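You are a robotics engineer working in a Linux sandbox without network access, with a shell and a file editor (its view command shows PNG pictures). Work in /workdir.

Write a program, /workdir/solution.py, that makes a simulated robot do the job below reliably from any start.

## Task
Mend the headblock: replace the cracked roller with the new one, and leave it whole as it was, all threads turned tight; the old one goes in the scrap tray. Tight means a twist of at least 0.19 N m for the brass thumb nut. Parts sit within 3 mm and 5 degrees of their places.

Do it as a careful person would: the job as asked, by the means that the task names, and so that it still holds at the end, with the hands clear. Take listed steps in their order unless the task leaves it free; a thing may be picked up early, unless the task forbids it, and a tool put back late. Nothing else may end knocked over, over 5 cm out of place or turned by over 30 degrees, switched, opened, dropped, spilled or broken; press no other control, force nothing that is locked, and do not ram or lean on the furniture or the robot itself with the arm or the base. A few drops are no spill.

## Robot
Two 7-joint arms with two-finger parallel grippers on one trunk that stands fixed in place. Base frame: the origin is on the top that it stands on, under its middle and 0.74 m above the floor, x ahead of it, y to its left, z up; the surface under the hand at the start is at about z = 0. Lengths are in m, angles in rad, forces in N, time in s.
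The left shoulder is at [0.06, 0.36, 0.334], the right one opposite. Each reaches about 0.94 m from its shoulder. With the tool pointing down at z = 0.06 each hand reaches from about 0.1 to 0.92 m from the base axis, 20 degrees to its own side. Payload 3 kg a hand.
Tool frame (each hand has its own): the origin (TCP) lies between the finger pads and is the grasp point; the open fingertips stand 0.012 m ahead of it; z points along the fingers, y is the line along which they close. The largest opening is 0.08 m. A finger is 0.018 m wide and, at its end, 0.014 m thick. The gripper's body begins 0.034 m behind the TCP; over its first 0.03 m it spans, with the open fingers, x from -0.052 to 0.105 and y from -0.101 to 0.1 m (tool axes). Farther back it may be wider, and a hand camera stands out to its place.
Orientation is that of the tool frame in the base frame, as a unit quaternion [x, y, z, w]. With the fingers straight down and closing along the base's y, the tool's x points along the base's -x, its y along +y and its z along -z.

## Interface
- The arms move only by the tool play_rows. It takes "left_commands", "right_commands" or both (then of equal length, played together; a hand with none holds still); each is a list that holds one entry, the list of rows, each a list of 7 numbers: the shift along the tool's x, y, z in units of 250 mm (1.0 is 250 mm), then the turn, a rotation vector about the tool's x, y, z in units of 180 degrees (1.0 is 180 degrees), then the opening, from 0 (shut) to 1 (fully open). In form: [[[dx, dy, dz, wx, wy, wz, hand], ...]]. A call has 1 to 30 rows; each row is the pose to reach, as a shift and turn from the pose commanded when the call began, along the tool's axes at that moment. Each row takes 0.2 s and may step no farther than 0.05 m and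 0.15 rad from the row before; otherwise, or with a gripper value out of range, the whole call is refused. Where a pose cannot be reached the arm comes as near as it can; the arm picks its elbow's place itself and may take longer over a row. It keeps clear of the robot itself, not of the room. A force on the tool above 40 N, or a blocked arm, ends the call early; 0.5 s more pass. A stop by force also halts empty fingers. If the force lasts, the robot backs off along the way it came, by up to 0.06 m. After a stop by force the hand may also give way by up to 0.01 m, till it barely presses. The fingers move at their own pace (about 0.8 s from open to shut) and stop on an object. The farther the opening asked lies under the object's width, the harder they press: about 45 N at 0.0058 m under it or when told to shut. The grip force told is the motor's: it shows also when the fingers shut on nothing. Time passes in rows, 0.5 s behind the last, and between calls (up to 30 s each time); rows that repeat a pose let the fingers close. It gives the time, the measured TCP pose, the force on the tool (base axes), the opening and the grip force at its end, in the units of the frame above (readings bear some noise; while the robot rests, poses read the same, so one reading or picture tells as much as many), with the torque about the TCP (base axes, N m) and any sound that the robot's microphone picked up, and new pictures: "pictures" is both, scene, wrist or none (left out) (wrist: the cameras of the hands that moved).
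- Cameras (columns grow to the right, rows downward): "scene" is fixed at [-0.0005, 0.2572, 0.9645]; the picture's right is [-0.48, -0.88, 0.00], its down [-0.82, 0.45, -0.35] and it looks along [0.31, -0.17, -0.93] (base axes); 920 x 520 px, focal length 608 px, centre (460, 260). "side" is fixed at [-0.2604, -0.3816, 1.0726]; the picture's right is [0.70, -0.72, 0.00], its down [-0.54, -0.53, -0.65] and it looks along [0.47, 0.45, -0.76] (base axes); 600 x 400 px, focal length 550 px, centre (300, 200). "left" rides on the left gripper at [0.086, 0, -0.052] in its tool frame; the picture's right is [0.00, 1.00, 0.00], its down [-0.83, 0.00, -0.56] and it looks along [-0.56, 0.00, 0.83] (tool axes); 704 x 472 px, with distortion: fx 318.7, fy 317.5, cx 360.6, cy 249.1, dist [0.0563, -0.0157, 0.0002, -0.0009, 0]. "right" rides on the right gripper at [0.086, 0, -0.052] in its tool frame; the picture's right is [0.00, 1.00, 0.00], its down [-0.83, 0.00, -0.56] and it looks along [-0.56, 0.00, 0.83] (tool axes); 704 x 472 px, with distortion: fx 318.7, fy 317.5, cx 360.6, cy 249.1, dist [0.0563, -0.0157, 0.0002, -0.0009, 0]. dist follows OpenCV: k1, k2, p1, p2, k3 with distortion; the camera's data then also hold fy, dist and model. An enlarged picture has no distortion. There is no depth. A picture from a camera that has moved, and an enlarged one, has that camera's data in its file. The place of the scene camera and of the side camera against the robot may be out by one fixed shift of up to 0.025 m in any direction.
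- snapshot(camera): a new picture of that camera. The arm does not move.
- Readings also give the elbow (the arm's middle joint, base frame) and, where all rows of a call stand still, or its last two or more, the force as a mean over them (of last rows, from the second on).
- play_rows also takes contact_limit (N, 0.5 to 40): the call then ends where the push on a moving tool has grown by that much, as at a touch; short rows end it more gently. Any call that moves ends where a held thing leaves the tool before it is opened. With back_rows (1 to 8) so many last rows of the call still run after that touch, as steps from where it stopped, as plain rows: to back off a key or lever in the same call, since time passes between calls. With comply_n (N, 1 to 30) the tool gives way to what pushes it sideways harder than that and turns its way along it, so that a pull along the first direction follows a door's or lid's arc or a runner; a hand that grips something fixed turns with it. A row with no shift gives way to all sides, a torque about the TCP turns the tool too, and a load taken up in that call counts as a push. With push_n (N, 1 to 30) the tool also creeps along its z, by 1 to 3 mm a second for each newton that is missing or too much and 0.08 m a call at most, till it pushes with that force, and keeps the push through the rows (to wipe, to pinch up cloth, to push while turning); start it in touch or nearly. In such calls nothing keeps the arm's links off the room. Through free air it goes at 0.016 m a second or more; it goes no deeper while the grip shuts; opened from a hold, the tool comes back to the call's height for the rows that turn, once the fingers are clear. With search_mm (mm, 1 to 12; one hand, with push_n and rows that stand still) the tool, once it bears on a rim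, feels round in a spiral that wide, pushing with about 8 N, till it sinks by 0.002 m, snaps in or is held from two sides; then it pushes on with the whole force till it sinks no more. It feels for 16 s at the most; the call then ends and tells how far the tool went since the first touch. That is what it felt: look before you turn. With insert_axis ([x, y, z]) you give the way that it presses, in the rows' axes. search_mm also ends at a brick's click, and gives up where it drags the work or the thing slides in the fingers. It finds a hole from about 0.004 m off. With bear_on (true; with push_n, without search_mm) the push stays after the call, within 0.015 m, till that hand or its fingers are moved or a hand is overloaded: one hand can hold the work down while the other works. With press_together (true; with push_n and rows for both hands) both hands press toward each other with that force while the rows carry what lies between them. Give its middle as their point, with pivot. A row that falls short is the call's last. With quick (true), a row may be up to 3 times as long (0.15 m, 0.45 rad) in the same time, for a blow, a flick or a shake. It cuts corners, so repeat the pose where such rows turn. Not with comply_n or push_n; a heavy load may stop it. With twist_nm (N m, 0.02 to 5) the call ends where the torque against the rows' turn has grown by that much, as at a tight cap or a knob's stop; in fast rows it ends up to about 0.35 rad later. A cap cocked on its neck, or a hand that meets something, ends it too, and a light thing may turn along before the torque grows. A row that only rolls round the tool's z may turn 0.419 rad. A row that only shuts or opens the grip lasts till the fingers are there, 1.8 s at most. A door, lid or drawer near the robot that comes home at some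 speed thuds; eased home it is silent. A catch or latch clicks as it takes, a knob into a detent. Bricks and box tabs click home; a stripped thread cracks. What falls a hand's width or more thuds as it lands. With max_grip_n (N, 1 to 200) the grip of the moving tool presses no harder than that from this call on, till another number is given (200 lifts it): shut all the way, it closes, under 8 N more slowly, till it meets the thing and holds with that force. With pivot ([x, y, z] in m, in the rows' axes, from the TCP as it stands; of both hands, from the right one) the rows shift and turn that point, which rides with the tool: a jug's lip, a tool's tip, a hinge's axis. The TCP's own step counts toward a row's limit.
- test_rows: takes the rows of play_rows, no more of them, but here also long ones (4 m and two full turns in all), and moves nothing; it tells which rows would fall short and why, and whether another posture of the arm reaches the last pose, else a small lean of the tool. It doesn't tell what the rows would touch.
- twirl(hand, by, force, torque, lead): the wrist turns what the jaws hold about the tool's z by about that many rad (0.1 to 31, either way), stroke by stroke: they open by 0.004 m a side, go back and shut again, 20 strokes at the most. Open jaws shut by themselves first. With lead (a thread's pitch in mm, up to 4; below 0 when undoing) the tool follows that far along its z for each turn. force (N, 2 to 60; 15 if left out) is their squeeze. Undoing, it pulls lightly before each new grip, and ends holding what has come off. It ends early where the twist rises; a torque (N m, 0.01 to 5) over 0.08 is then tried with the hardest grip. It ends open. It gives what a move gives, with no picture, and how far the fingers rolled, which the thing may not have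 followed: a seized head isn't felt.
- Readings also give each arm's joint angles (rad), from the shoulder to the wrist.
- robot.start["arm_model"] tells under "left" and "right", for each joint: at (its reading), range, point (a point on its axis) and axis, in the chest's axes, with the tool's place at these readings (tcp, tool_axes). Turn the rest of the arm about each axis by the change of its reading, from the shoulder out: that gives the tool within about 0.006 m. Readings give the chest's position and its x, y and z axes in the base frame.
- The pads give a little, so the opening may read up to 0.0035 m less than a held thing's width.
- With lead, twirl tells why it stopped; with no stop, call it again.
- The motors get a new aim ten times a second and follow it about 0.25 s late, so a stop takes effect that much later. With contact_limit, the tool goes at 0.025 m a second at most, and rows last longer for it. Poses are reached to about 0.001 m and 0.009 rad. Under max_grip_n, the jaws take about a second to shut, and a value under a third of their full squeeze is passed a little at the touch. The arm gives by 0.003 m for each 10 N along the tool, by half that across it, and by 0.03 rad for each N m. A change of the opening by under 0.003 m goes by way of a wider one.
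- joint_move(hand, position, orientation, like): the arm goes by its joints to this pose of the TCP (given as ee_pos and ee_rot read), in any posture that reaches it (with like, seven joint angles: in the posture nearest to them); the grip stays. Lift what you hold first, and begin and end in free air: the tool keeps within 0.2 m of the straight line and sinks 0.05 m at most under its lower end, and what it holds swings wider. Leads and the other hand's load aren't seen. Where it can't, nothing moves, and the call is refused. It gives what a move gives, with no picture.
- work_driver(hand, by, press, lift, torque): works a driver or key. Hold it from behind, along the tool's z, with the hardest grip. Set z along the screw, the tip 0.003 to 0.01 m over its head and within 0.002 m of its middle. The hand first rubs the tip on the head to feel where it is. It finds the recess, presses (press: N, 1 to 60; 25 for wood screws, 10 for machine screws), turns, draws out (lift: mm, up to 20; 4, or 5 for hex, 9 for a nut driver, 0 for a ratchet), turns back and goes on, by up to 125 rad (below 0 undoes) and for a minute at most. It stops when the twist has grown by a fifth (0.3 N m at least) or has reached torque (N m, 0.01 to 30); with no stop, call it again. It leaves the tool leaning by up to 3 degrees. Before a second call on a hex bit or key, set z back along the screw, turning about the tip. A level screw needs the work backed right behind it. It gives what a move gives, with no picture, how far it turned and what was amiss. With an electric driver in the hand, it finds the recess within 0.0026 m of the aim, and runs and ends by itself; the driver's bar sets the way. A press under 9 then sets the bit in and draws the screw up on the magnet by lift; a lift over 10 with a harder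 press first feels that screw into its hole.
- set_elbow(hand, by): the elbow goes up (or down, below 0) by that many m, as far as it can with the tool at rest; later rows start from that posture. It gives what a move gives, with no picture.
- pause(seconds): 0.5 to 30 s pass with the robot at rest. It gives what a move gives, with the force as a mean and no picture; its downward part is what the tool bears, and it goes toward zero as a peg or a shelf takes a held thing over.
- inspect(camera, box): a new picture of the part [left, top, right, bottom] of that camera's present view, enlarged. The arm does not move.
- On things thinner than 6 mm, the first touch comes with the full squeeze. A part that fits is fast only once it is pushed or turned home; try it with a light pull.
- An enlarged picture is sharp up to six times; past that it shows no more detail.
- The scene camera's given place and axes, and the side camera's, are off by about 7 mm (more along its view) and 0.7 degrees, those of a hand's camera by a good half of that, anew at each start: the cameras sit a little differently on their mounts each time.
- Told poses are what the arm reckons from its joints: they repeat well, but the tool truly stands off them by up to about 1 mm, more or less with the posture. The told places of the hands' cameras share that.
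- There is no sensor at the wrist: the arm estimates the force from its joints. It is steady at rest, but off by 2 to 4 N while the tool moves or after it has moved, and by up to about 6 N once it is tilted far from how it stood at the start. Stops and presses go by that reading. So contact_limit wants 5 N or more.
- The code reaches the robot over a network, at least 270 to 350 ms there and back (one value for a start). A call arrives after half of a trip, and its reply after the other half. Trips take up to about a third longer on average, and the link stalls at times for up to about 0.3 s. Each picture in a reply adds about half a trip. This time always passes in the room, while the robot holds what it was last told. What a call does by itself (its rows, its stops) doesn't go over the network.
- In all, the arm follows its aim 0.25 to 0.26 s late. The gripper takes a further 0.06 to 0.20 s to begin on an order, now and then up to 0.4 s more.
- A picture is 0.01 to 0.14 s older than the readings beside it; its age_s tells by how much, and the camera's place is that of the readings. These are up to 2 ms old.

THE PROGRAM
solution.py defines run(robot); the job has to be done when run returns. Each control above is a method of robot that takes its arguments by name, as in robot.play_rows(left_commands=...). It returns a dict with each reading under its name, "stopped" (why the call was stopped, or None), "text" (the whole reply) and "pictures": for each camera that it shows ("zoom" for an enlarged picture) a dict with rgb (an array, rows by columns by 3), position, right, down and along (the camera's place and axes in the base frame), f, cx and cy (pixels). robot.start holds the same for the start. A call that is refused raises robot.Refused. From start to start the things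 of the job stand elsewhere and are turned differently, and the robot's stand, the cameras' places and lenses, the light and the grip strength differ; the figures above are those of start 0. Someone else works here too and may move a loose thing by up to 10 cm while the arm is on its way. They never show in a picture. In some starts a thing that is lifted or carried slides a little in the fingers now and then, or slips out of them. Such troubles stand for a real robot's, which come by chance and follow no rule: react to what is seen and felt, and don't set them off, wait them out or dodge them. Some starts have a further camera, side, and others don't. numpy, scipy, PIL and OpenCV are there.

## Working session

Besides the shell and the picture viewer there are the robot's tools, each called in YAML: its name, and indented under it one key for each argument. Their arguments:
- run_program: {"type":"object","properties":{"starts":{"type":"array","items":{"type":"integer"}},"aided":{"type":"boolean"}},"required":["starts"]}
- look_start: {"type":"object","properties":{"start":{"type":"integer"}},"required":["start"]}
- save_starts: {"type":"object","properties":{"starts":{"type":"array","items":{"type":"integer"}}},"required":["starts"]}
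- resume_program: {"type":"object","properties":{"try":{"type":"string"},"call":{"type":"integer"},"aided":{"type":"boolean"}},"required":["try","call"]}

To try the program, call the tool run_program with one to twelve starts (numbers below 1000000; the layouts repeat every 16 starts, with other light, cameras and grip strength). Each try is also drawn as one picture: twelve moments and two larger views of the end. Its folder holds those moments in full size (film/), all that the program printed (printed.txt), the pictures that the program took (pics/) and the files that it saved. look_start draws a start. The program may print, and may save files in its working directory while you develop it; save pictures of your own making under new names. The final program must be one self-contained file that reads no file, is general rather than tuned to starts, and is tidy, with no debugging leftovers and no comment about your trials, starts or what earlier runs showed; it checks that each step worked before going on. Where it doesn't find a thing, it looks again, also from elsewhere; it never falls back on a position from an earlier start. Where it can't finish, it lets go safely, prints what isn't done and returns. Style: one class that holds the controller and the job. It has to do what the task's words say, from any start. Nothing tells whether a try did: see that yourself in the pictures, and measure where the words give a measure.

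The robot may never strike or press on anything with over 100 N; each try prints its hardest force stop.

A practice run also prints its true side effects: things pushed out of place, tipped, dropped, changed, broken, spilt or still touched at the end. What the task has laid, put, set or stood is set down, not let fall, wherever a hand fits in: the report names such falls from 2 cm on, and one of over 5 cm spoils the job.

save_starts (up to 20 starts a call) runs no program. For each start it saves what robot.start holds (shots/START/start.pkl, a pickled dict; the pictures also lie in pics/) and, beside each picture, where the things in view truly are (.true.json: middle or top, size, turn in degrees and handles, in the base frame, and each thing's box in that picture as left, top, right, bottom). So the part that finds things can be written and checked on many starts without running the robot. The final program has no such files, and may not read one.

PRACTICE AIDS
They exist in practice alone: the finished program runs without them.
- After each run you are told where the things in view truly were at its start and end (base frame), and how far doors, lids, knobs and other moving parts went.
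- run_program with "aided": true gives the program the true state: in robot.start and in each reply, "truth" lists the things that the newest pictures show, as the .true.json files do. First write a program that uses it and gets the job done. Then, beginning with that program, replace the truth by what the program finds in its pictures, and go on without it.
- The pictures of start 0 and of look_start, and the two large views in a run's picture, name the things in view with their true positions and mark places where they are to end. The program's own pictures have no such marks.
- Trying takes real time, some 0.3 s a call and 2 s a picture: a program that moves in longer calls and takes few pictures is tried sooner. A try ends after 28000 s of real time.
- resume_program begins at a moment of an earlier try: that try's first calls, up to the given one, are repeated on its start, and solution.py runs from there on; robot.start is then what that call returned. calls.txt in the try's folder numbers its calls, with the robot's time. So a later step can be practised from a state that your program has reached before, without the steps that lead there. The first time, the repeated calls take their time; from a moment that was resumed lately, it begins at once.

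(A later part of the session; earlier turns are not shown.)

```bash
cd /workdir; cat dev/b_vision.py
```

```text
# ---------------------------------------------------------------- pictures

def ramp(value, low, high):
    return np.clip((value - low) / (high - low), 0, 1)


def shades_of(rgb):
    """For each colour of interest, how much each pixel has it (0 to 1), judged against the grey table."""
    logs = np.log(rgb + 4)
    sample = logs[::6, ::6].reshape(-1, 3)
    grey = (np.abs(np.diff(sample, axis=1)).max(1) < 0.2) & (sample.mean(1) > 3.8) & (sample.mean(1) < 5.15)
    red, green, blue = np.moveaxis(logs - np.median(sample[grey] if grey.any() else sample, axis=0), 2, 0)
    warm, yellow, light = red - green, green - blue, (red + green + blue) / 3
    tint = np.maximum(np.abs(warm), np.abs(yellow))
    cream = ramp(light, 0.1, 0.3) * ramp(warm + yellow, 0.03, 0.08) * ramp(tint, 0.3, 0.2)
    return {
        'brass': ramp(yellow, 0.2, 0.4) * ramp(yellow - warm, 0.05, 0.2) * ramp(warm, -0.15, -0.03),
        'brown': ramp(yellow, 0.15, 0.25) * ramp(warm, 0.15, 0.25) * ramp(warm, 0.8, 0.6),
        'red': ramp(warm, 0.55, 0.8), 'green': ramp(warm, -0.25, -0.45) * ramp(yellow, 0.1, 0.3),
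        'dark': ramp(light, -0.55, -0.9) * ramp(tint, 0.45, 0.3), 'cream': cream,
        'table': ramp(tint, 0.14, 0.1) * ramp(light, -1.0, -0.8) * ramp(light, 0.7, 0.55) * (1 - cream)}


def view_of(picture, mount):
    """A picture with its camera. The error of the mount (turn, shift) is shared by all views of a hand."""
    rgb = cv2.GaussianBlur(picture['rgb'].astype(np.float32), (0, 0), 0.7)
    axes = Rotation.from_matrix(np.array([picture[name] for name in ('right', 'down', 'along')]).T).as_matrix()
    return SimpleNamespace(
        rgb=rgb, told=placed(picture['position'], axes), mount=mount, shades=shades_of(rgb),
        focal=np.array([picture['f'], picture.get('fy', picture['f'])]),
        middle=np.array([picture['cx'], picture['cy']]), lens=np.array(picture.get('dist', np.zeros(5))),
        clear=np.ones(rgb.shape[:2], np.float32))


def eye_of(view):
    return placed(view.told.at + view.told.axes @ view.mount[3:], view.told.axes @ turned(view.mount[:3]))


def project(view, points):
    """The pixels of the points; far outside the picture for those that the lens doesn't take in."""
    eye = eye_of(view)
    local = (points - eye.at) @ eye.axes
    x, y = np.moveaxis(local[..., :2] / np.maximum(local[..., 2:], 1e-4), -1, 0)
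    k1, k2, p1, p2, k3 = view.lens
    square = np.minimum(x * x + y * y, 2.5)
    radial = 1 + square * (k1 + square * (k2 + square * k3))
    bent = np.stack([x * radial + 2 * p1 * x * y + p2 * (square + 2 * x * x),
                     y * radial + 2 * p2 * x * y + p1 * (square + 2 * y * y)], -1)
    return np.where((square < 2.5)[..., None], bent * view.focal + view.middle, -1e3)


def sampled(image, pixels):
    grid = np.ascontiguousarray(pixels if pixels.ndim == 3 else pixels[None], np.float32)
    values = cv2.remap(image, grid, None, cv2.INTER_LINEAR)
    return values if pixels.ndim == 3 else values[0]


def hide(view, points, border=4):
    """Marks what lies behind the hull of the points as not seen."""
    pixels = project(view, points)
    pixels = pixels[pixels[:, 0] > -999]
    if len(pixels) > 2:
        hull = cv2.convexHull(np.round(pixels).astype(np.int32))
        cv2.fillConvexPoly(view.clear, hull, 0)
        cv2.polylines(view.clear, [hull], True, 0, 2 * border)


def carried(pose, points):
    return np.asarray(points) @ pose.axes.T + pose.at


# ---------------------------------------------------------------- fitting shapes to the edges in pictures

def edges_of(shape, eye):
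    """Points and directions of the edges that show from the eye, in the shape's own frame."""
    points, directions = [], []

    def spacing(point):
        return np.linalg.norm(point - eye) / 130

    def arc(middle, radius, start, end):
        count = int(np.ceil(radius * (end - start) / spacing(middle))) + 1
        angles = start + (end - start) * (np.arange(count) + 0.5) / count
        outward = np.stack([np.cos(angles), np.sin(angles), 0 * angles], 1)
        points.append(middle + radius * outward)
        directions.append(np.cross(UP, outward))

    def line(start, end):
        length = np.linalg.norm(end - start)
        count = int(length / (1.5 * spacing((start + end) / 2))) + 1
        points.append(start + np.outer((np.arange(count) + 0.5) / count, end - start))
        directions.append(np.tile((end - start) / length, (count, 1)))

    for x, y, radius, low, high in shape.rounds:
        toward = np.arctan2(eye[1] - y, eye[0] - x)
        half = np.arccos(radius / max(radius, np.hypot(eye[0] - x, eye[1] - y)))
        for z, whole in ((low, eye[2] < low), (high, eye[2] > high)):
            if whole or half > 0.5:
                arc(np.array([x, y, z]), radius, toward - (np.pi if whole else half), toward + (np.pi if whole else half))
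        if half > 0.5:
            for side in (toward - half, toward + half):
                line(np.array([x, y, low]) + radius * heading(side), np.array([x, y, high]) + radius * heading(side))
    for x, y, radius, z in shape.rings:
        if eye[2] / z > 1:
            arc(np.array([x, y, z]), radius, 0, 2 * np.pi)
    for start, end in shape.lines:
        line(np.array(start), np.array(end))
    for start, end in shape.skirts:
        outward = at_height(np.add(start, end) / 2, 0)
        if (eye - start) @ outward > 0:
            line(np.array(start), np.array(end))
    return np.vstack(points), np.vstack(directions)


def probe(view, shape, pose, reach):
    """The contrast across the shape's edges within reach pixels, and how each edge moves with the pose and mount."""
    eye = eye_of(view)
    points, directions = edges_of(shape, (eye.at - pose.at) @ pose.axes)
    points, directions = carried(pose, points), directions @ pose.axes.T
    pixels = project(view, points)
    inside = sampled(view.clear, pixels) > 0.99
    inside &= (pixels > 4).all(1) & (pixels < np.array(view.clear.shape[::-1]) - 5).all(1)
    if inside.sum() < 6:
        return None
    points, directions, pixels = points[inside], directions[inside], pixels[inside]
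    rates = np.stack([project(view, points + 1e-5 * axis) - pixels for axis in np.eye(3)], 2) / 1e-5
    along = (rates @ directions[..., None])[..., 0]
    along /= np.linalg.norm(along, axis=1, keepdims=True) + 1e-9
    across = along[:, ::-1] * [1, -1]
    rate = (across[:, None] @ rates)[:, 0]
    strip = pixels[:, None] + np.arange(-reach - 1, reach + 2)[:, None] * across[:, None]
    before, middle, after = (sampled(view.rgb, strip + side * along[:, None]) for side in (-1, 0, 1))
    colours = before + middle + after
    change = np.linalg.norm(colours[:, 2:] - colours[:, :-2], axis=2) / 3
    sideways = np.linalg.norm(after - before, axis=2)[:, 1:-1]
    contrast = np.maximum(change - sideways, 0) / (np.linalg.norm(middle, axis=2).mean(1, keepdims=True) + 60)
    return SimpleNamespace(
        change=change, contrast=contrast * sampled(view.clear, strip[:, 1:-1]), share=inside.mean(),
        by_pose=np.hstack([rate @ pose.axes, np.cross(points - pose.at, rate) @ pose.axes]),
        by_mount=-np.hstack([np.cross(points - eye.at, rate) @ eye.axes, rate @ eye.axes]))


def firmness(contrast):
    return contrast / (contrast + 0.06)


def nudged(pose, change):
    return placed(pose.at + pose.axes @ change[:3], pose.axes @ turned(change[3:6]))


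def gap_between(first, second):
    return np.concatenate([(second.at - first.at) @ first.axes, turn_between(first.axes, second.axes)])


def sweep(views, shape, pose, spans, reach=14):
    """The pose within the spans (three shifts, three turns) at which the shape's edges meet most contrast."""
    probes = [found for found in (probe(view, shape, pose, reach) for view in views) if found]
    if not probes:
        return pose
    rates, firm = np.vstack([p.by_pose for p in probes]), firmness(np.vstack([p.contrast for p in probes]))
    best, dice = np.zeros(6), np.random.default_rng(0)
    for scale in (1.0, 0.35, 0.12):
        tries = best + scale * np.array(spans) * dice.uniform(-1, 1, (1200, 6))
        tries[0] = best
        offsets = np.round(tries @ rates.T).astype(int)
        scores = firm[np.arange(len(firm)), np.clip(offsets + reach, 0, 2 * reach)] * (np.abs(offsets) <= reach)
        best = tries[scores.sum(1).argmax()]
    return nudged(pose, best)


def matched(found):
    """For each probed edge, how many pixels off the likeliest edge in the picture is, and its weight."""
    reach = found.change.shape[1] // 2
    before, peak, after = found.change[:, :-2], found.change[:, 1:-1], found.change[:, 2:]
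    offsets = np.arange(1 - reach, reach) + 0.5 * (before - after) / np.minimum(before - 2 * peak + after, -1e-6)
    firm = firmness(found.contrast[:, 1:-1]) * ((peak >= before) & (peak > after))
    choice = np.arange(len(firm)), (firm / (1 + (np.clip(offsets, -9, 9) / 2) ** 2)).argmax(1)
    return np.clip(offsets[choice], -reach, reach), firm[choice]


def fit(views, shape, pose, spreads, prior=None, rounds=4):
    """The pose that lays the shape's edges on those in the pictures, with the share of edges that agree."""
    prior, spreads = prior or pose, np.array(spreads, float)
    quality, share = 0.0, 0.0
    for _ in range(rounds):
        probes = [found for found in (probe(view, shape, pose, 4) for view in views) if found]
        if not probes:
            break
        offsets, firm = np.hstack([matched(found) for found in probes])
        rates = np.vstack([found.by_pose for found in probes]) * spreads
        away, step = gap_between(prior, pose) / np.maximum(spreads, 1e-9) * (spreads > 0), np.zeros(6)
        for _ in range(5):
            weights = firm / (1 + ((offsets - rates @ step) / 0.6) ** 2) ** 2
            step = np.linalg.solve(rates.T * weights @ rates + np.eye(6), rates.T * weights @ offsets - away)
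        pose = nudged(pose, step * spreads)
        quality = np.mean((np.abs(offsets - rates @ step) < 1) * ramp(firm, 0.2, 0.5))
        share = sum(found.share for found in probes)
    return SimpleNamespace(at=pose.at, axes=pose.axes, quality=quality, share=share)


def refined(views, shape, pose, span, rise=0.0002, turn=0.0):
    """The upright pose near the given one that suits the edges best."""
    near = sweep(views, shape, pose, (span, span, rise, 0, 0, turn), reach=18)
    return fit(views, shape, near, (0.003, 0.003, rise, 0, 0, turn))


def calibrate(views, shape, guesses):
    """Corrects the views' mount so that the shape, guessed in each view, stands in one place in all of them."""
    pose, mount = guesses[0], views[0].mount
    scales = np.array([0.01] * 3 + [0.004] * 3 + [0.02, 0.02, 0, 0, 0, 0.1])
    away = np.concatenate([mount / scales[:6], np.zeros(6)])
    owns = [fit([view], shape, guess, [0.005] * 3 + [0.02] * 3, rounds=6) for view, guess in zip(views, guesses)]
    for _ in range(5):
        probes = [(found, own) for found, own in ((probe(view, shape, own, 4), own) for view, own in zip(views, owns)) if found]
        offsets, firm = np.hstack([matched(found) for found, _ in probes])
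        offsets += np.concatenate([found.by_pose @ gap_between(pose, own) for found, own in probes])
        rates = np.vstack([np.hstack([found.by_mount, found.by_pose]) for found, _ in probes]) * scales
        step = np.zeros(12)
        for width in (1, 0.8, 0.8) if owns[0] is pose else (30, 8, 4, 2, 1):
            weights = 0.2 * firm / (1 + ((offsets - rates @ step) / width) ** 2)
            step = np.linalg.solve(rates.T * weights @ rates + np.eye(12), rates.T * weights @ offsets - away)
        away += step
        mount += (step * scales)[:6]
        pose = nudged(pose, (step * scales)[6:])
        owns = [pose] * len(views)
    return pose


# ---------------------------------------------------------------- finding things by their colours

def overhead(views, shade, grid):
    """How much the views, on average, show the shade at the grid's points."""
    total, seen = 0, 0
    for view in views:
        pixels = project(view, grid)
        clear = sampled(view.clear, pixels)
        total, seen = total + clear * sampled(view.shades[shade], pixels), seen + clear
    return (total / np.maximum(seen, 1)).astype(np.float32)


def likely_poses(views, shape, middle, reach, yaws, count=3):
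    """The upright poses at the middle's height, within reach of it, where the shape's colours show best."""
    cell = shape.cell
    radius = max(np.hypot(abs(x) + hx, abs(y) + hy) + ring[1] for _, _, _, (x, y, hx, hy), ring in shape.colours)
    rim = int(np.ceil(radius / cell))
    xs, ys = (centre + cell * np.arange(-rim - int(far / cell), rim + int(far / cell) + 1)
              for centre, far in zip(middle, np.broadcast_to(reach, 2)))
    plane = np.stack([*np.meshgrid(xs, ys, indexing='ij'), np.full((len(xs), len(ys)), middle[2])], -1)
    maps = {(shade, z): overhead(views, shade, plane + z * UP) for shade, z in {patch[:2] for patch in shape.colours}}
    around = cell * np.stack(np.meshgrid(*[np.arange(-rim, rim + 1)] * 2, indexing='ij'), -1)
    scores = []
    for yaw in yaws:
        local, kernels = around @ spun(yaw)[:2, :2], dict.fromkeys(maps, 0)
        for shade, z, weight, (x, y, hx, hy), (inner, outer) in shape.colours:
            distance = np.linalg.norm(np.maximum(np.abs(local - [x, y]) - [hx, hy], 0), axis=2)
            region = (distance >= inner) & (distance <= outer)
            kernels[shade, z] = kernels[shade, z] + weight * region / region.sum()
        scores.append(sum(cv2.filter2D(maps[key], -1, kernels[key].astype(np.float32)) for key in maps))
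    scores = np.array(scores)[:, rim:-rim, rim:-rim]
    peaks = np.argwhere((scores == ndimage.maximum_filter(scores, (5, 11, 11))) & (scores > 0.15))
    peaks = sorted(peaks, key=lambda peak: -scores[tuple(peak)])[:count]
    return [(scores[turn, row, column], placed(plane[row + rim, column + rim], spun(yaws[turn])))
            for turn, row, column in peaks]


def sightings(views, shape, middle, reach, yaws=(0.0,), count=3):
    """The likely poses, fitted to the edges, best first; each has a merit from its colours and edges."""
    found = []
    for score, pose in likely_poses(views, shape, middle, reach, yaws, count):
        pose = refined(views, shape, pose, 1.5 * shape.cell, turn=0.1 * (len(yaws) > 1))
        pose.colour, pose.merit = score, score * pose.quality
        found.append(pose)
    return sorted(found, key=lambda pose: -pose.merit)


# ---------------------------------------------------------------- the things
# Each shape has its origin in its middle (fixed things: on the table) and z up. Its edges are
# rounds (x, y, radius, low, high), rings (x, y, radius, z) and lines; its colours are patches
# (shade, z, weight, box, range of distance from the box); its tops are points to keep clear of.

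def frame_lines(half_x, half_y, z, x=0.0, y=0.0, corner=0.0):
    return [((x - half_x + corner, y + side * half_y, z), (x + half_x - corner, y + side * half_y, z)) for side in (-1, 1)] \
        + [((x + side * half_x, y - half_y + corner, z), (x + side * half_x, y + half_y - corner, z)) for side in (-1, 1)]


def slab(half_x, half_y, z, x=0.0, y=0.0):
    xs, ys = (np.linspace(-half, half, int(half / 0.005) + 2) for half in (half_x, half_y))
    return np.array([(x + along, y + across, z) for along in xs for across in ys])


def disc(radius, z, x=0.0, y=0.0):
    return np.array([(x, y, z) + radius * heading(angle) for angle in np.linspace(0, 2 * np.pi, int(800 * radius) + 5)])


def shaped(cell=0.002, rounds=(), rings=(), lines=(), skirts=(), **more):
    return SimpleNamespace(cell=cell, rounds=rounds, rings=rings, lines=lines, skirts=skirts, **more)


def tray_shape(shade, half_x, half_y, height):
    box = (0, 0, half_x - 0.008, half_y - 0.008)
    rim = [np.linspace(start, end, 15) for start, end in frame_lines(half_x - 0.002, half_y - 0.002, height)]
    return shaped(0.004, lines=frame_lines(half_x, half_y, height, corner=0.012),
                  colours=[(shade, 0.6 * height, 1, box, (0, 0.003)), (shade, 0.6 * height, -1.5, box, (0.02, 0.035))],
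                  tops=np.vstack(rim + [slab(half_x, half_y, TRAY_FLOOR)]), half=(half_x, half_y))


def roller_shape(shade):
    return shaped(rounds=[(0, 0, 0.016, -0.01, 0.01)],
                  rings=[(0, 0, radius, z) for radius in (0.003, 0.007) for z in (-0.0102, 0.0102)],
                  colours=[('brass', 0.01, 0.6, POINT, (0.003, 0.0065)), ('brass', 0.01, -0.6, POINT, (0.01, 0.016)),
                           (shade, 0.01, 0.6, POINT, (0.009, 0.014)), (shade, 0.0, -0.4, POINT, (0.03, 0.04))],
                  tops=disc(0.016, 0.01), half=(0.016, 0.016, 0.01), widths=(0.028, 0.034), shade=shade)


POINT = (0, 0, 0, 0)
TRAY_FLOOR = 0.004
STUDS = np.array([[0.078, 0.0, 0.0], [-0.078, 0.0, 0.0]])
SPINDLE = np.array([0.036, -0.012, 0.0])
NUT_SEAT, COVER_SEAT, ROLLER_SEAT = 0.065, 0.0525, 0.034
NUT = shaped(rounds=[(0, 0, 0.01325, -0.003, 0.007)], rings=[(0, 0, 0.00315, 0.007)],
             colours=[('brass', 0.004, 1, POINT, (0.005, 0.012)), ('brass', 0.004, -1, POINT, (0.02, 0.028))],
             tops=disc(0.0135, 0.007), half=(0.0135, 0.0135, 0.007), widths=(0.0225, 0.0285), shade='brass')
NEW_ROLLER, OLD_ROLLER = roller_shape('dark'), roller_shape('brown')
COVER = shaped(0.004, lines=frame_lines(0.094, 0.025, 0.0055), skirts=frame_lines(0.094, 0.025, -0.0055)[:2],
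               colours=[('cream', 0.0055, 1, (0, 0, 0.085, 0.016), (0, 0.003)),
                        ('cream', 0.0055, -1, (0, 0, 0.085, 0.016), (0.02, 0.032))],
               tops=slab(0.094, 0.025, 0.0055), half=(0.094, 0.025, 0.0055), widths=(0.046, 0.053), shade='cream')
CLOSED_BLOCK = shaped(
    0.004, lines=frame_lines(0.094, 0.025, 0.058), skirts=frame_lines(0.094, 0.025, 0.047)[:2],
    rounds=[(x, y, 0.01325, 0.062, 0.072) for x, y, _ in STUDS],
    rings=[(x, y, 0.00315, 0.072) for x, y, _ in STUDS],
    colours=[('cream', 0.058, 0.5, (0, 0, 0.055, 0.016), (0, 0.003)), ('cream', 0.058, -0.5, (0, 0, 0.085, 0.016), (0.02, 0.032))]
    + [('brass', 0.069, 0.3, (x, y, 0, 0), (0, 0.011)) for x, y, _ in STUDS])
STUD = shaped(rounds=[(0, 0, 0.0029, 0.059, 0.069)], rings=[(0, 0, 0.002, 0.07)])
BLOCK = shaped(
    0.003, rings=[(x, y, 0.007, 0.054) for x, y, _ in STUDS] + [(x, y, 0.002, 0.07) for x, y, _ in STUDS]
    + [(0.08, -0.036, 0.005, 0.038), (-0.07, -0.036, 0.005, 0.038), (0.036, 0.0095, 0.0076, 0.022)],
    rounds=[(x, y, 0.0029, 0.055, 0.069) for x, y, _ in STUDS],
    lines=frame_lines(0.1, 0.055, 0.016) + sum((frame_lines(0.0085, 0.015, 0.022, x, 0.006) for x in (-0.054, -0.033, -0.012)), []),
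    colours=[('brass', 0.022, 1.4, (-0.033, 0.006, 0.028, 0.013), (0, 0.002)),
             ('brass', 0.022, -2, (-0.033, 0.006, 0.028, 0.013), (0.01, 0.022)),
             ('brass', 0.022, 0.3, (0.036, 0.0095, 0, 0), (0, 0.008)),
             ('table', 0.016, 0.3, (0, -0.035, 0.06, 0.008), (0, 0.002)), ('cream', 0.016, -1, (0, 0, 0.09, 0.045), (0, 0.002))],
    tops=np.vstack([slab(0.1, 0.055, 0.016), slab(0.03, 0.012, 0.04, -0.033, 0.004), disc(0.003, 0.046, 0.036, 0.0095),
                    disc(0.005, 0.038, 0.08, -0.036), disc(0.005, 0.038, -0.07, -0.036)]
                   + [disc(radius, z, x, y) for x, y, _ in STUDS for radius, z in ((0.007, 0.054), (0.003, 0.07))]),
    half=(0.1, 0.055))
SCRAP_TRAY, SPARES_TRAY = tray_shape('red', 0.064, 0.054, 0.028), tray_shape('green', 0.069, 0.0535, 0.012)
LEAFLET = shaped(
    0.005, lines=[((-0.21, -0.0965, 0.002), (0.21, -0.0965, 0.002))]
    + [((x, -0.0965, 0.002), (x, 0.0, 0.133)) for x in (-0.21, 0.21)],
    colours=[('cream', 0.015, 0.8, (0, -0.085, 0.2, 0.006), (0, 0.003)), ('cream', 0.0, -1.2, (0, -0.118, 0.2, 0.008), (0, 0.003))]
    + [('cream', 0.12, weight, (x, -0.009, 0.006, 0.02), (0, 0.003))
       for x, weight in ((-0.235, -0.5), (-0.198, 0.3), (0.198, 0.3), (0.235, -0.5))],
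    tops=np.array([(x, y, 0.003 + 1.373 * (y + 0.0965)) for x, y, _ in slab(0.21, 0.0965, 0)]), half=(0.21, 0.0965))


def finger_corners(opening, side):
    """A finger's corners in the tool's frame."""
    return np.array([(x, side * (opening / 2 + y), z) for x in (-0.011, 0.011)
                     for y, z in ((0, 0.012), (0.015, 0.012), (0, -0.012), (0.04, -0.02), (0.02, -0.04), (0.06, -0.04))])


def corners_of(shape):
    return np.array([(x, y, z) for x in (-1, 1) for y in (-1, 1) for z in (-1, 1)]) * shape.half


def bearing_of(pose):
    return np.arctan2(pose.axes[1, 0], pose.axes[0, 0])


def over(points, shape, pose, border=0.0):
    """Which points are over the shape's footprint."""
    return (np.abs(((points - pose.at) @ spun(bearing_of(pose)))[..., :2]) < np.array(shape.half[:2]) + border).all(-1)


ROOM = np.stack(np.meshgrid(np.arange(0.0, 0.65, 0.01), np.arange(-0.55, 0.62, 0.01), np.arange(0, 0.11, 0.015),
                            indexing='ij'), -1)


def seen_empty(view):
    """The points of ROOM through which the view shows bare table."""
    pixels = project(view, ROOM.reshape(len(ROOM), -1, 3))
    return (sampled(view.shades['table'] * view.clear, pixels) > 0.5).reshape(ROOM.shape[:3])
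```

```bash
cd /workdir; cat dev/c_motion.py
```

```text
# ---------------------------------------------------------------- the controller and the job

PITCH = 0.001
THREAD = 0.0058
SQUEEZE = 35
TABLE, TABLE_REACH = np.array([0.33, 0.03, 0.0]), (0.33, 0.55)
PECKS = [np.zeros(3)] * 2 + [radius * heading(angle) for radius, count in ((0.001, 6), (0.002, 10))
                             for angle in np.arange(count) * 2 * np.pi / count]
STATIONS = [((0.28, 0.05, 0.36), 0, 20), ((0.3, -0.15, 0.42), 90, 30), ((0.3, 0.12, 0.4), 90, 10)]
MORE_STATIONS = [((0.28, 0.2, 0.34), 45, 10), ((0.34, 0.05, 0.36), 170, 15), ((0.32, -0.18, 0.36), 10, 20)]


class Trouble(Exception):
    """A step could not be done."""


def part(name, shape, seat, seated=True):
    """A part of the job: its seat in the headblock's frame, and its pose when it is off the seat."""
    return SimpleNamespace(name=name, shape=shape, seat=seat, seated=seated, pose=None)


class HeadblockMender:
    def __init__(self, robot):
        self.robot = robot
        self.state = robot.start
        self.arms = {hand: read_arm(robot.start, hand) for hand in SIDE}
        self.aims = {hand: self.measured(hand) for hand in SIDE}
        self.doubt = {hand: 1.0 for hand in SIDE}
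        self.openings = {hand: FULL_OPENING for hand in SIDE}
        self.hand = 'right'
        self.mount = np.zeros(6)
        self.views = []
        self.empty = np.zeros(ROOM.shape[:3], bool)
        self.block = self.leaflet = self.scrap_tray = self.spares_tray = None
        self.nuts = [part('nut', NUT, stud + NUT_SEAT * UP) for stud in STUDS]
        self.cover = part('cover', COVER, COVER_SEAT * UP)
        self.old_roller = part('cracked roller', OLD_ROLLER, SPINDLE + ROLLER_SEAT * UP)
        self.new_roller = part('new roller', NEW_ROLLER, SPINDLE + ROLLER_SEAT * UP, seated=False)
        self.parts = self.nuts + [self.cover, self.old_roller, self.new_roller]
        self.cover_bearing = 0.0
        self.held = self.grip = None

    # ------------------------------------------------------------ readings and rows

    def call(self, control, **arguments):
        reply = getattr(self.robot, control)(**arguments)
        if 'left_ee_pos' in reply:
            self.state = reply
        return reply

    def reading(self, name, hand=None):
        return np.array(self.state[f'{hand or self.hand}_{name}'])

    def measured(self, hand=None):
        return placed(self.reading('ee_pos', hand), Rotation.from_quat(self.reading('ee_rot', hand)).as_matrix())

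    @property
    def aim(self):
        """The pose last commanded, which the rows of the next call start from."""
        return self.aims[self.hand]

    @property
    def arm(self):
        return self.arms[self.hand]

    def rows(self, poses, openings):
        return [[[*map(float, self.aim.axes.T @ (pose.at - self.aim.at) / 0.25),
                  *map(float, turn_between(self.aim.axes, pose.axes) / np.pi), float(opening / FULL_OPENING)]
                 for pose, opening in zip(poses, openings)]]

    def play(self, poses, openings=None, touching=False, **limits):
        """Plays the poses; tells whether the tool got to the last one."""
        openings = openings or [self.openings[self.hand]] * len(poses)
        for first in range(0, len(poses), 30):
            batch, grips = poses[first:first + 30], openings[first:first + 30]
            start = self.aim
            reply = self.call('play_rows', **{f'{self.hand}_commands': self.rows(batch, grips)}, **limits)
            self.openings[self.hand] = grips[-1]
            end, now = batch[-1], self.measured()
            off = turn_between(end.axes, now.axes)
            if reply['stopped'] or np.linalg.norm(now.at - end.at) > 0.005 or np.linalg.norm(off) > 0.05:
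                self.note('stop', reply['stopped'], now.at, end.at, self.reading('wrist_force'))  # dev
                way = end.at - start.at
                if 'contact_limit' in limits and self.still_held():
                    now = placed(start.at + way * ((now.at - start.at) @ way) / (way @ way), end.axes)
                self.aims[self.hand], self.doubt[self.hand] = now, 1.0
                self.check_hold()
                return False
            self.doubt[self.hand] += 0.01 + (np.linalg.norm(end.at - start.at) / 0.2) ** 2
            gain = 0.0 if touching else self.doubt[self.hand] / (self.doubt[self.hand] + 1)
            self.doubt[self.hand] *= 1 - gain
            self.aims[self.hand] = placed(end.at + gain * (now.at - end.at), end.axes @ turned(min(gain, 0.25) * off))
            self.check_hold()
        return True

    def still_held(self):
        return not self.held or self.reading('gripper_width') > self.held.shape.widths[0] - 0.003

    def check_hold(self):
        if not self.still_held():
            lost, self.held = self.held, None
            lost.pose = placed(at_height(self.aim.at, lost.shape.half[2]), spun(bearing_of(lost.pose)))
            raise Trouble(f'the {lost.name} slipped out of the fingers')

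    @property
    def load(self):
        """The held part as a box in the tool's frame."""
        if self.held:
            corners = carried(self.grip, corners_of(self.held.shape))
            return (*self.grip.at[:2], *np.ptp(corners, axis=0)[:2] / 2, corners[:, 2].max())
        return None

    def shift(self, point, axes=None, step=0.04, **limits):
        goal = placed(point, self.aim.axes if axes is None else axes)
        return self.play(glide(self.aim, goal, step), **limits)

    def set_jaws(self, opening, **limits):
        self.play([self.aim], [opening], touching=True, **limits)
        return float(self.reading('gripper_width'))

    def in_reach(self, poses):
        poses = poses[::-1][::int(np.ceil(len(poses) / 30))][::-1]
        rows = self.rows(poses, [self.openings[self.hand]] * len(poses))
        return 'fall short' not in self.call('test_rows', **{f'{self.hand}_commands': rows})['text']

    def swing(self, pose, posture):
        """Goes to the pose by the joints; tells whether the robot agreed to."""
        try:
            reply = self.call('joint_move', hand=self.hand, position=pose.at.tolist(), like=posture.tolist(),
                              orientation=Rotation.from_matrix(pose.axes).as_quat().tolist())
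        except self.robot.Refused:
            return False
        there = not reply['stopped'] and np.linalg.norm(self.measured().at - pose.at) < 0.004
        self.aims[self.hand], self.doubt[self.hand] = pose if there else self.measured(), 0.5
        self.check_hold()
        return there

    # ------------------------------------------------------------ planning and travel

    def other_balls(self):
        other = next(hand for hand in SIDE if hand != self.hand)
        return arm_balls(self.arms[other], self.reading('joint angles', other))

    def follow(self, postures, sequences):
        """The postures after each pose of the sequences, and the least margin on each."""
        margins, visited, other = np.inf, [], self.other_balls()
        for poses in zip(*sequences):
            postures, miss = inverse(self.arm, postures, np.array([pose.at for pose in poses]),
                                     np.array([pose.axes for pose in poses]))
            margin = np.where(miss < 0.002, posture_margin(self.arm, postures, other), -0.05 - miss)
            margins = np.minimum(margins, margin)
            visited.append(postures)
        return visited, margins

    def plans(self, sequences, costs, tops, opening, wanted=0.015):
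        """Ranks sequences of poses, best first, each with the posture that suits it."""
        swivels = np.array([-0.4, 0.0, 0.4, 0.8])
        repeated = [sequence for sequence in sequences for _ in swivels]
        seeds = [seed_posture(self.arm, sequence[0], swivel) for sequence in sequences for swivel in swivels]
        visited, margins = self.follow(np.array(seeds), repeated)
        margins = margins.reshape(len(sequences), -1)
        scores = np.minimum(margins, 0.025) - 0.002 * np.abs(swivels - 0.3)
        found = []
        for index, (sequence, cost) in enumerate(zip(sequences, costs)):
            best = scores[index].argmax()
            if margins[index, best] < -0.012:
                continue
            room = min(hand_margin(pose, opening, tops, self.load) for pose in sequence)
            found.append(SimpleNamespace(
                index=index, poses=sequence, posture=visited[0][index * len(swivels) + best], room=room,
                margin=margins[index, best], score=scores[index, best] + min(room, wanted) - cost))
        return sorted(found, key=lambda plan: -plan.score)

    def route(self, goal, sweep, tops):
        """Up, across and down to the goal, no higher than the things on the way ask for."""
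        opening = float(self.reading('gripper_width'))
        start = self.aim
        ends = min(hand_margin(pose, opening, tops, self.load) for pose in (start, goal))
        for height in np.arange(min(start.at[2], goal.at[2]), 0.46, 0.02):
            first = placed(at_height(start.at, max(height, start.at[2])), start.axes)
            last = placed(at_height(goal.at, max(height, goal.at[2])), goal.axes)
            across = glide(first, last, sweep=sweep)
            fine = glide(first, last, step=0.015, sweep=sweep)
            if min(hand_margin(pose, opening, tops, self.load) for pose in fine) >= min(0.02, ends - 0.001):
                break
        rise = glide(start, first) if first.at[2] > start.at[2] + 1e-4 else []
        sink = glide(last, goal) if last.at[2] > goal.at[2] + 1e-4 else []
        return rise + across + sink

    def travel(self, plan, tops):
        """Brings the hand to the plan's first pose, in a posture that can do the rest."""
        goal, posture = plan.poses[0], self.reading('joint angles')
        sweep = wrapped(yaw_of(goal.axes) - yaw_of(self.aim.axes))
        bearings = (plan.posture[0] + plan.posture[2]) - (posture[0] + posture[2])
        by_joints = self.arm.side * (bearings - (plan.posture[6] - posture[6]))
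        sweep += 2 * np.pi * np.round((by_joints - sweep) / (2 * np.pi))
        path = self.route(goal, sweep, tops)
        rest = plan.poses[1:]
        start_margin = posture_margin(self.arm, posture, self.other_balls())[0]
        if self.follow(posture, [path + rest])[1][0] > min(plan.margin, start_margin, 0.012) - 0.004:
            if self.in_reach(path + rest):
                return self.play(path)
        return self.change_posture(plan, tops) and (not rest or self.in_reach(rest))

    def change_posture(self, plan, tops):
        goal, opening = plan.poses[0], float(self.reading('gripper_width'))
        for height in np.arange(min(self.aim.at[2], goal.at[2]), 0.46, 0.03):
            ends = [placed(at_height(pose.at, max(height, pose.at[2])), pose.axes) for pose in (self.aim, goal)]
            first = inverse(self.arm, self.reading('joint angles'), ends[0].at, ends[0].axes)[0][0]
            last = inverse(self.arm, plan.posture, ends[1].at, ends[1].axes)[0][0]
            _, _, tcps, tools = forward(self.arm, np.linspace(first, last, 20))
            if min(hand_margin(placed(tcp, tool), opening, tops, self.load) for tcp, tool in zip(tcps, tools)) > 0.03 \
                    and tcps[:, 2].min() > 0.07:
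                break
        if ends[0].at[2] > self.aim.at[2] + 1e-4:
            self.shift(ends[0].at)
        return self.swing(ends[1], last) and (ends[1].at[2] < goal.at[2] + 1e-4 or self.shift(goal.at, goal.axes))

    def go(self, plans, tops):
        """Travels to the start of the best plan that the robot can follow."""
        for plan in plans[:4]:
            self.note('plan', plan.index, 'margin %.3f room %.3f' % (plan.margin, plan.room), plan.poses[-1].at, 'yaw %.0f' % np.degrees(yaw_of(plan.poses[0].axes)))  # dev
            if self.travel(plan, tops):
                return plan
        raise Trouble('the arm finds no way there')

    def park(self, hand):
        """Folds an arm away, high up, with the flat of its shoulder toward the work."""
        working, self.hand = self.hand, hand
        posture = np.array([0.6, -0.1, -0.86, 1.75, -0.08, 1.45, -0.8])
        _, _, tcp, tool = forward(self.arm, posture)
        self.shift(at_height(self.aim.at, max(self.aim.at[2], 0.42)))
        parked = self.swing(placed(tcp[0], tool[0]), posture)
        self.hand = working
        return parked
```

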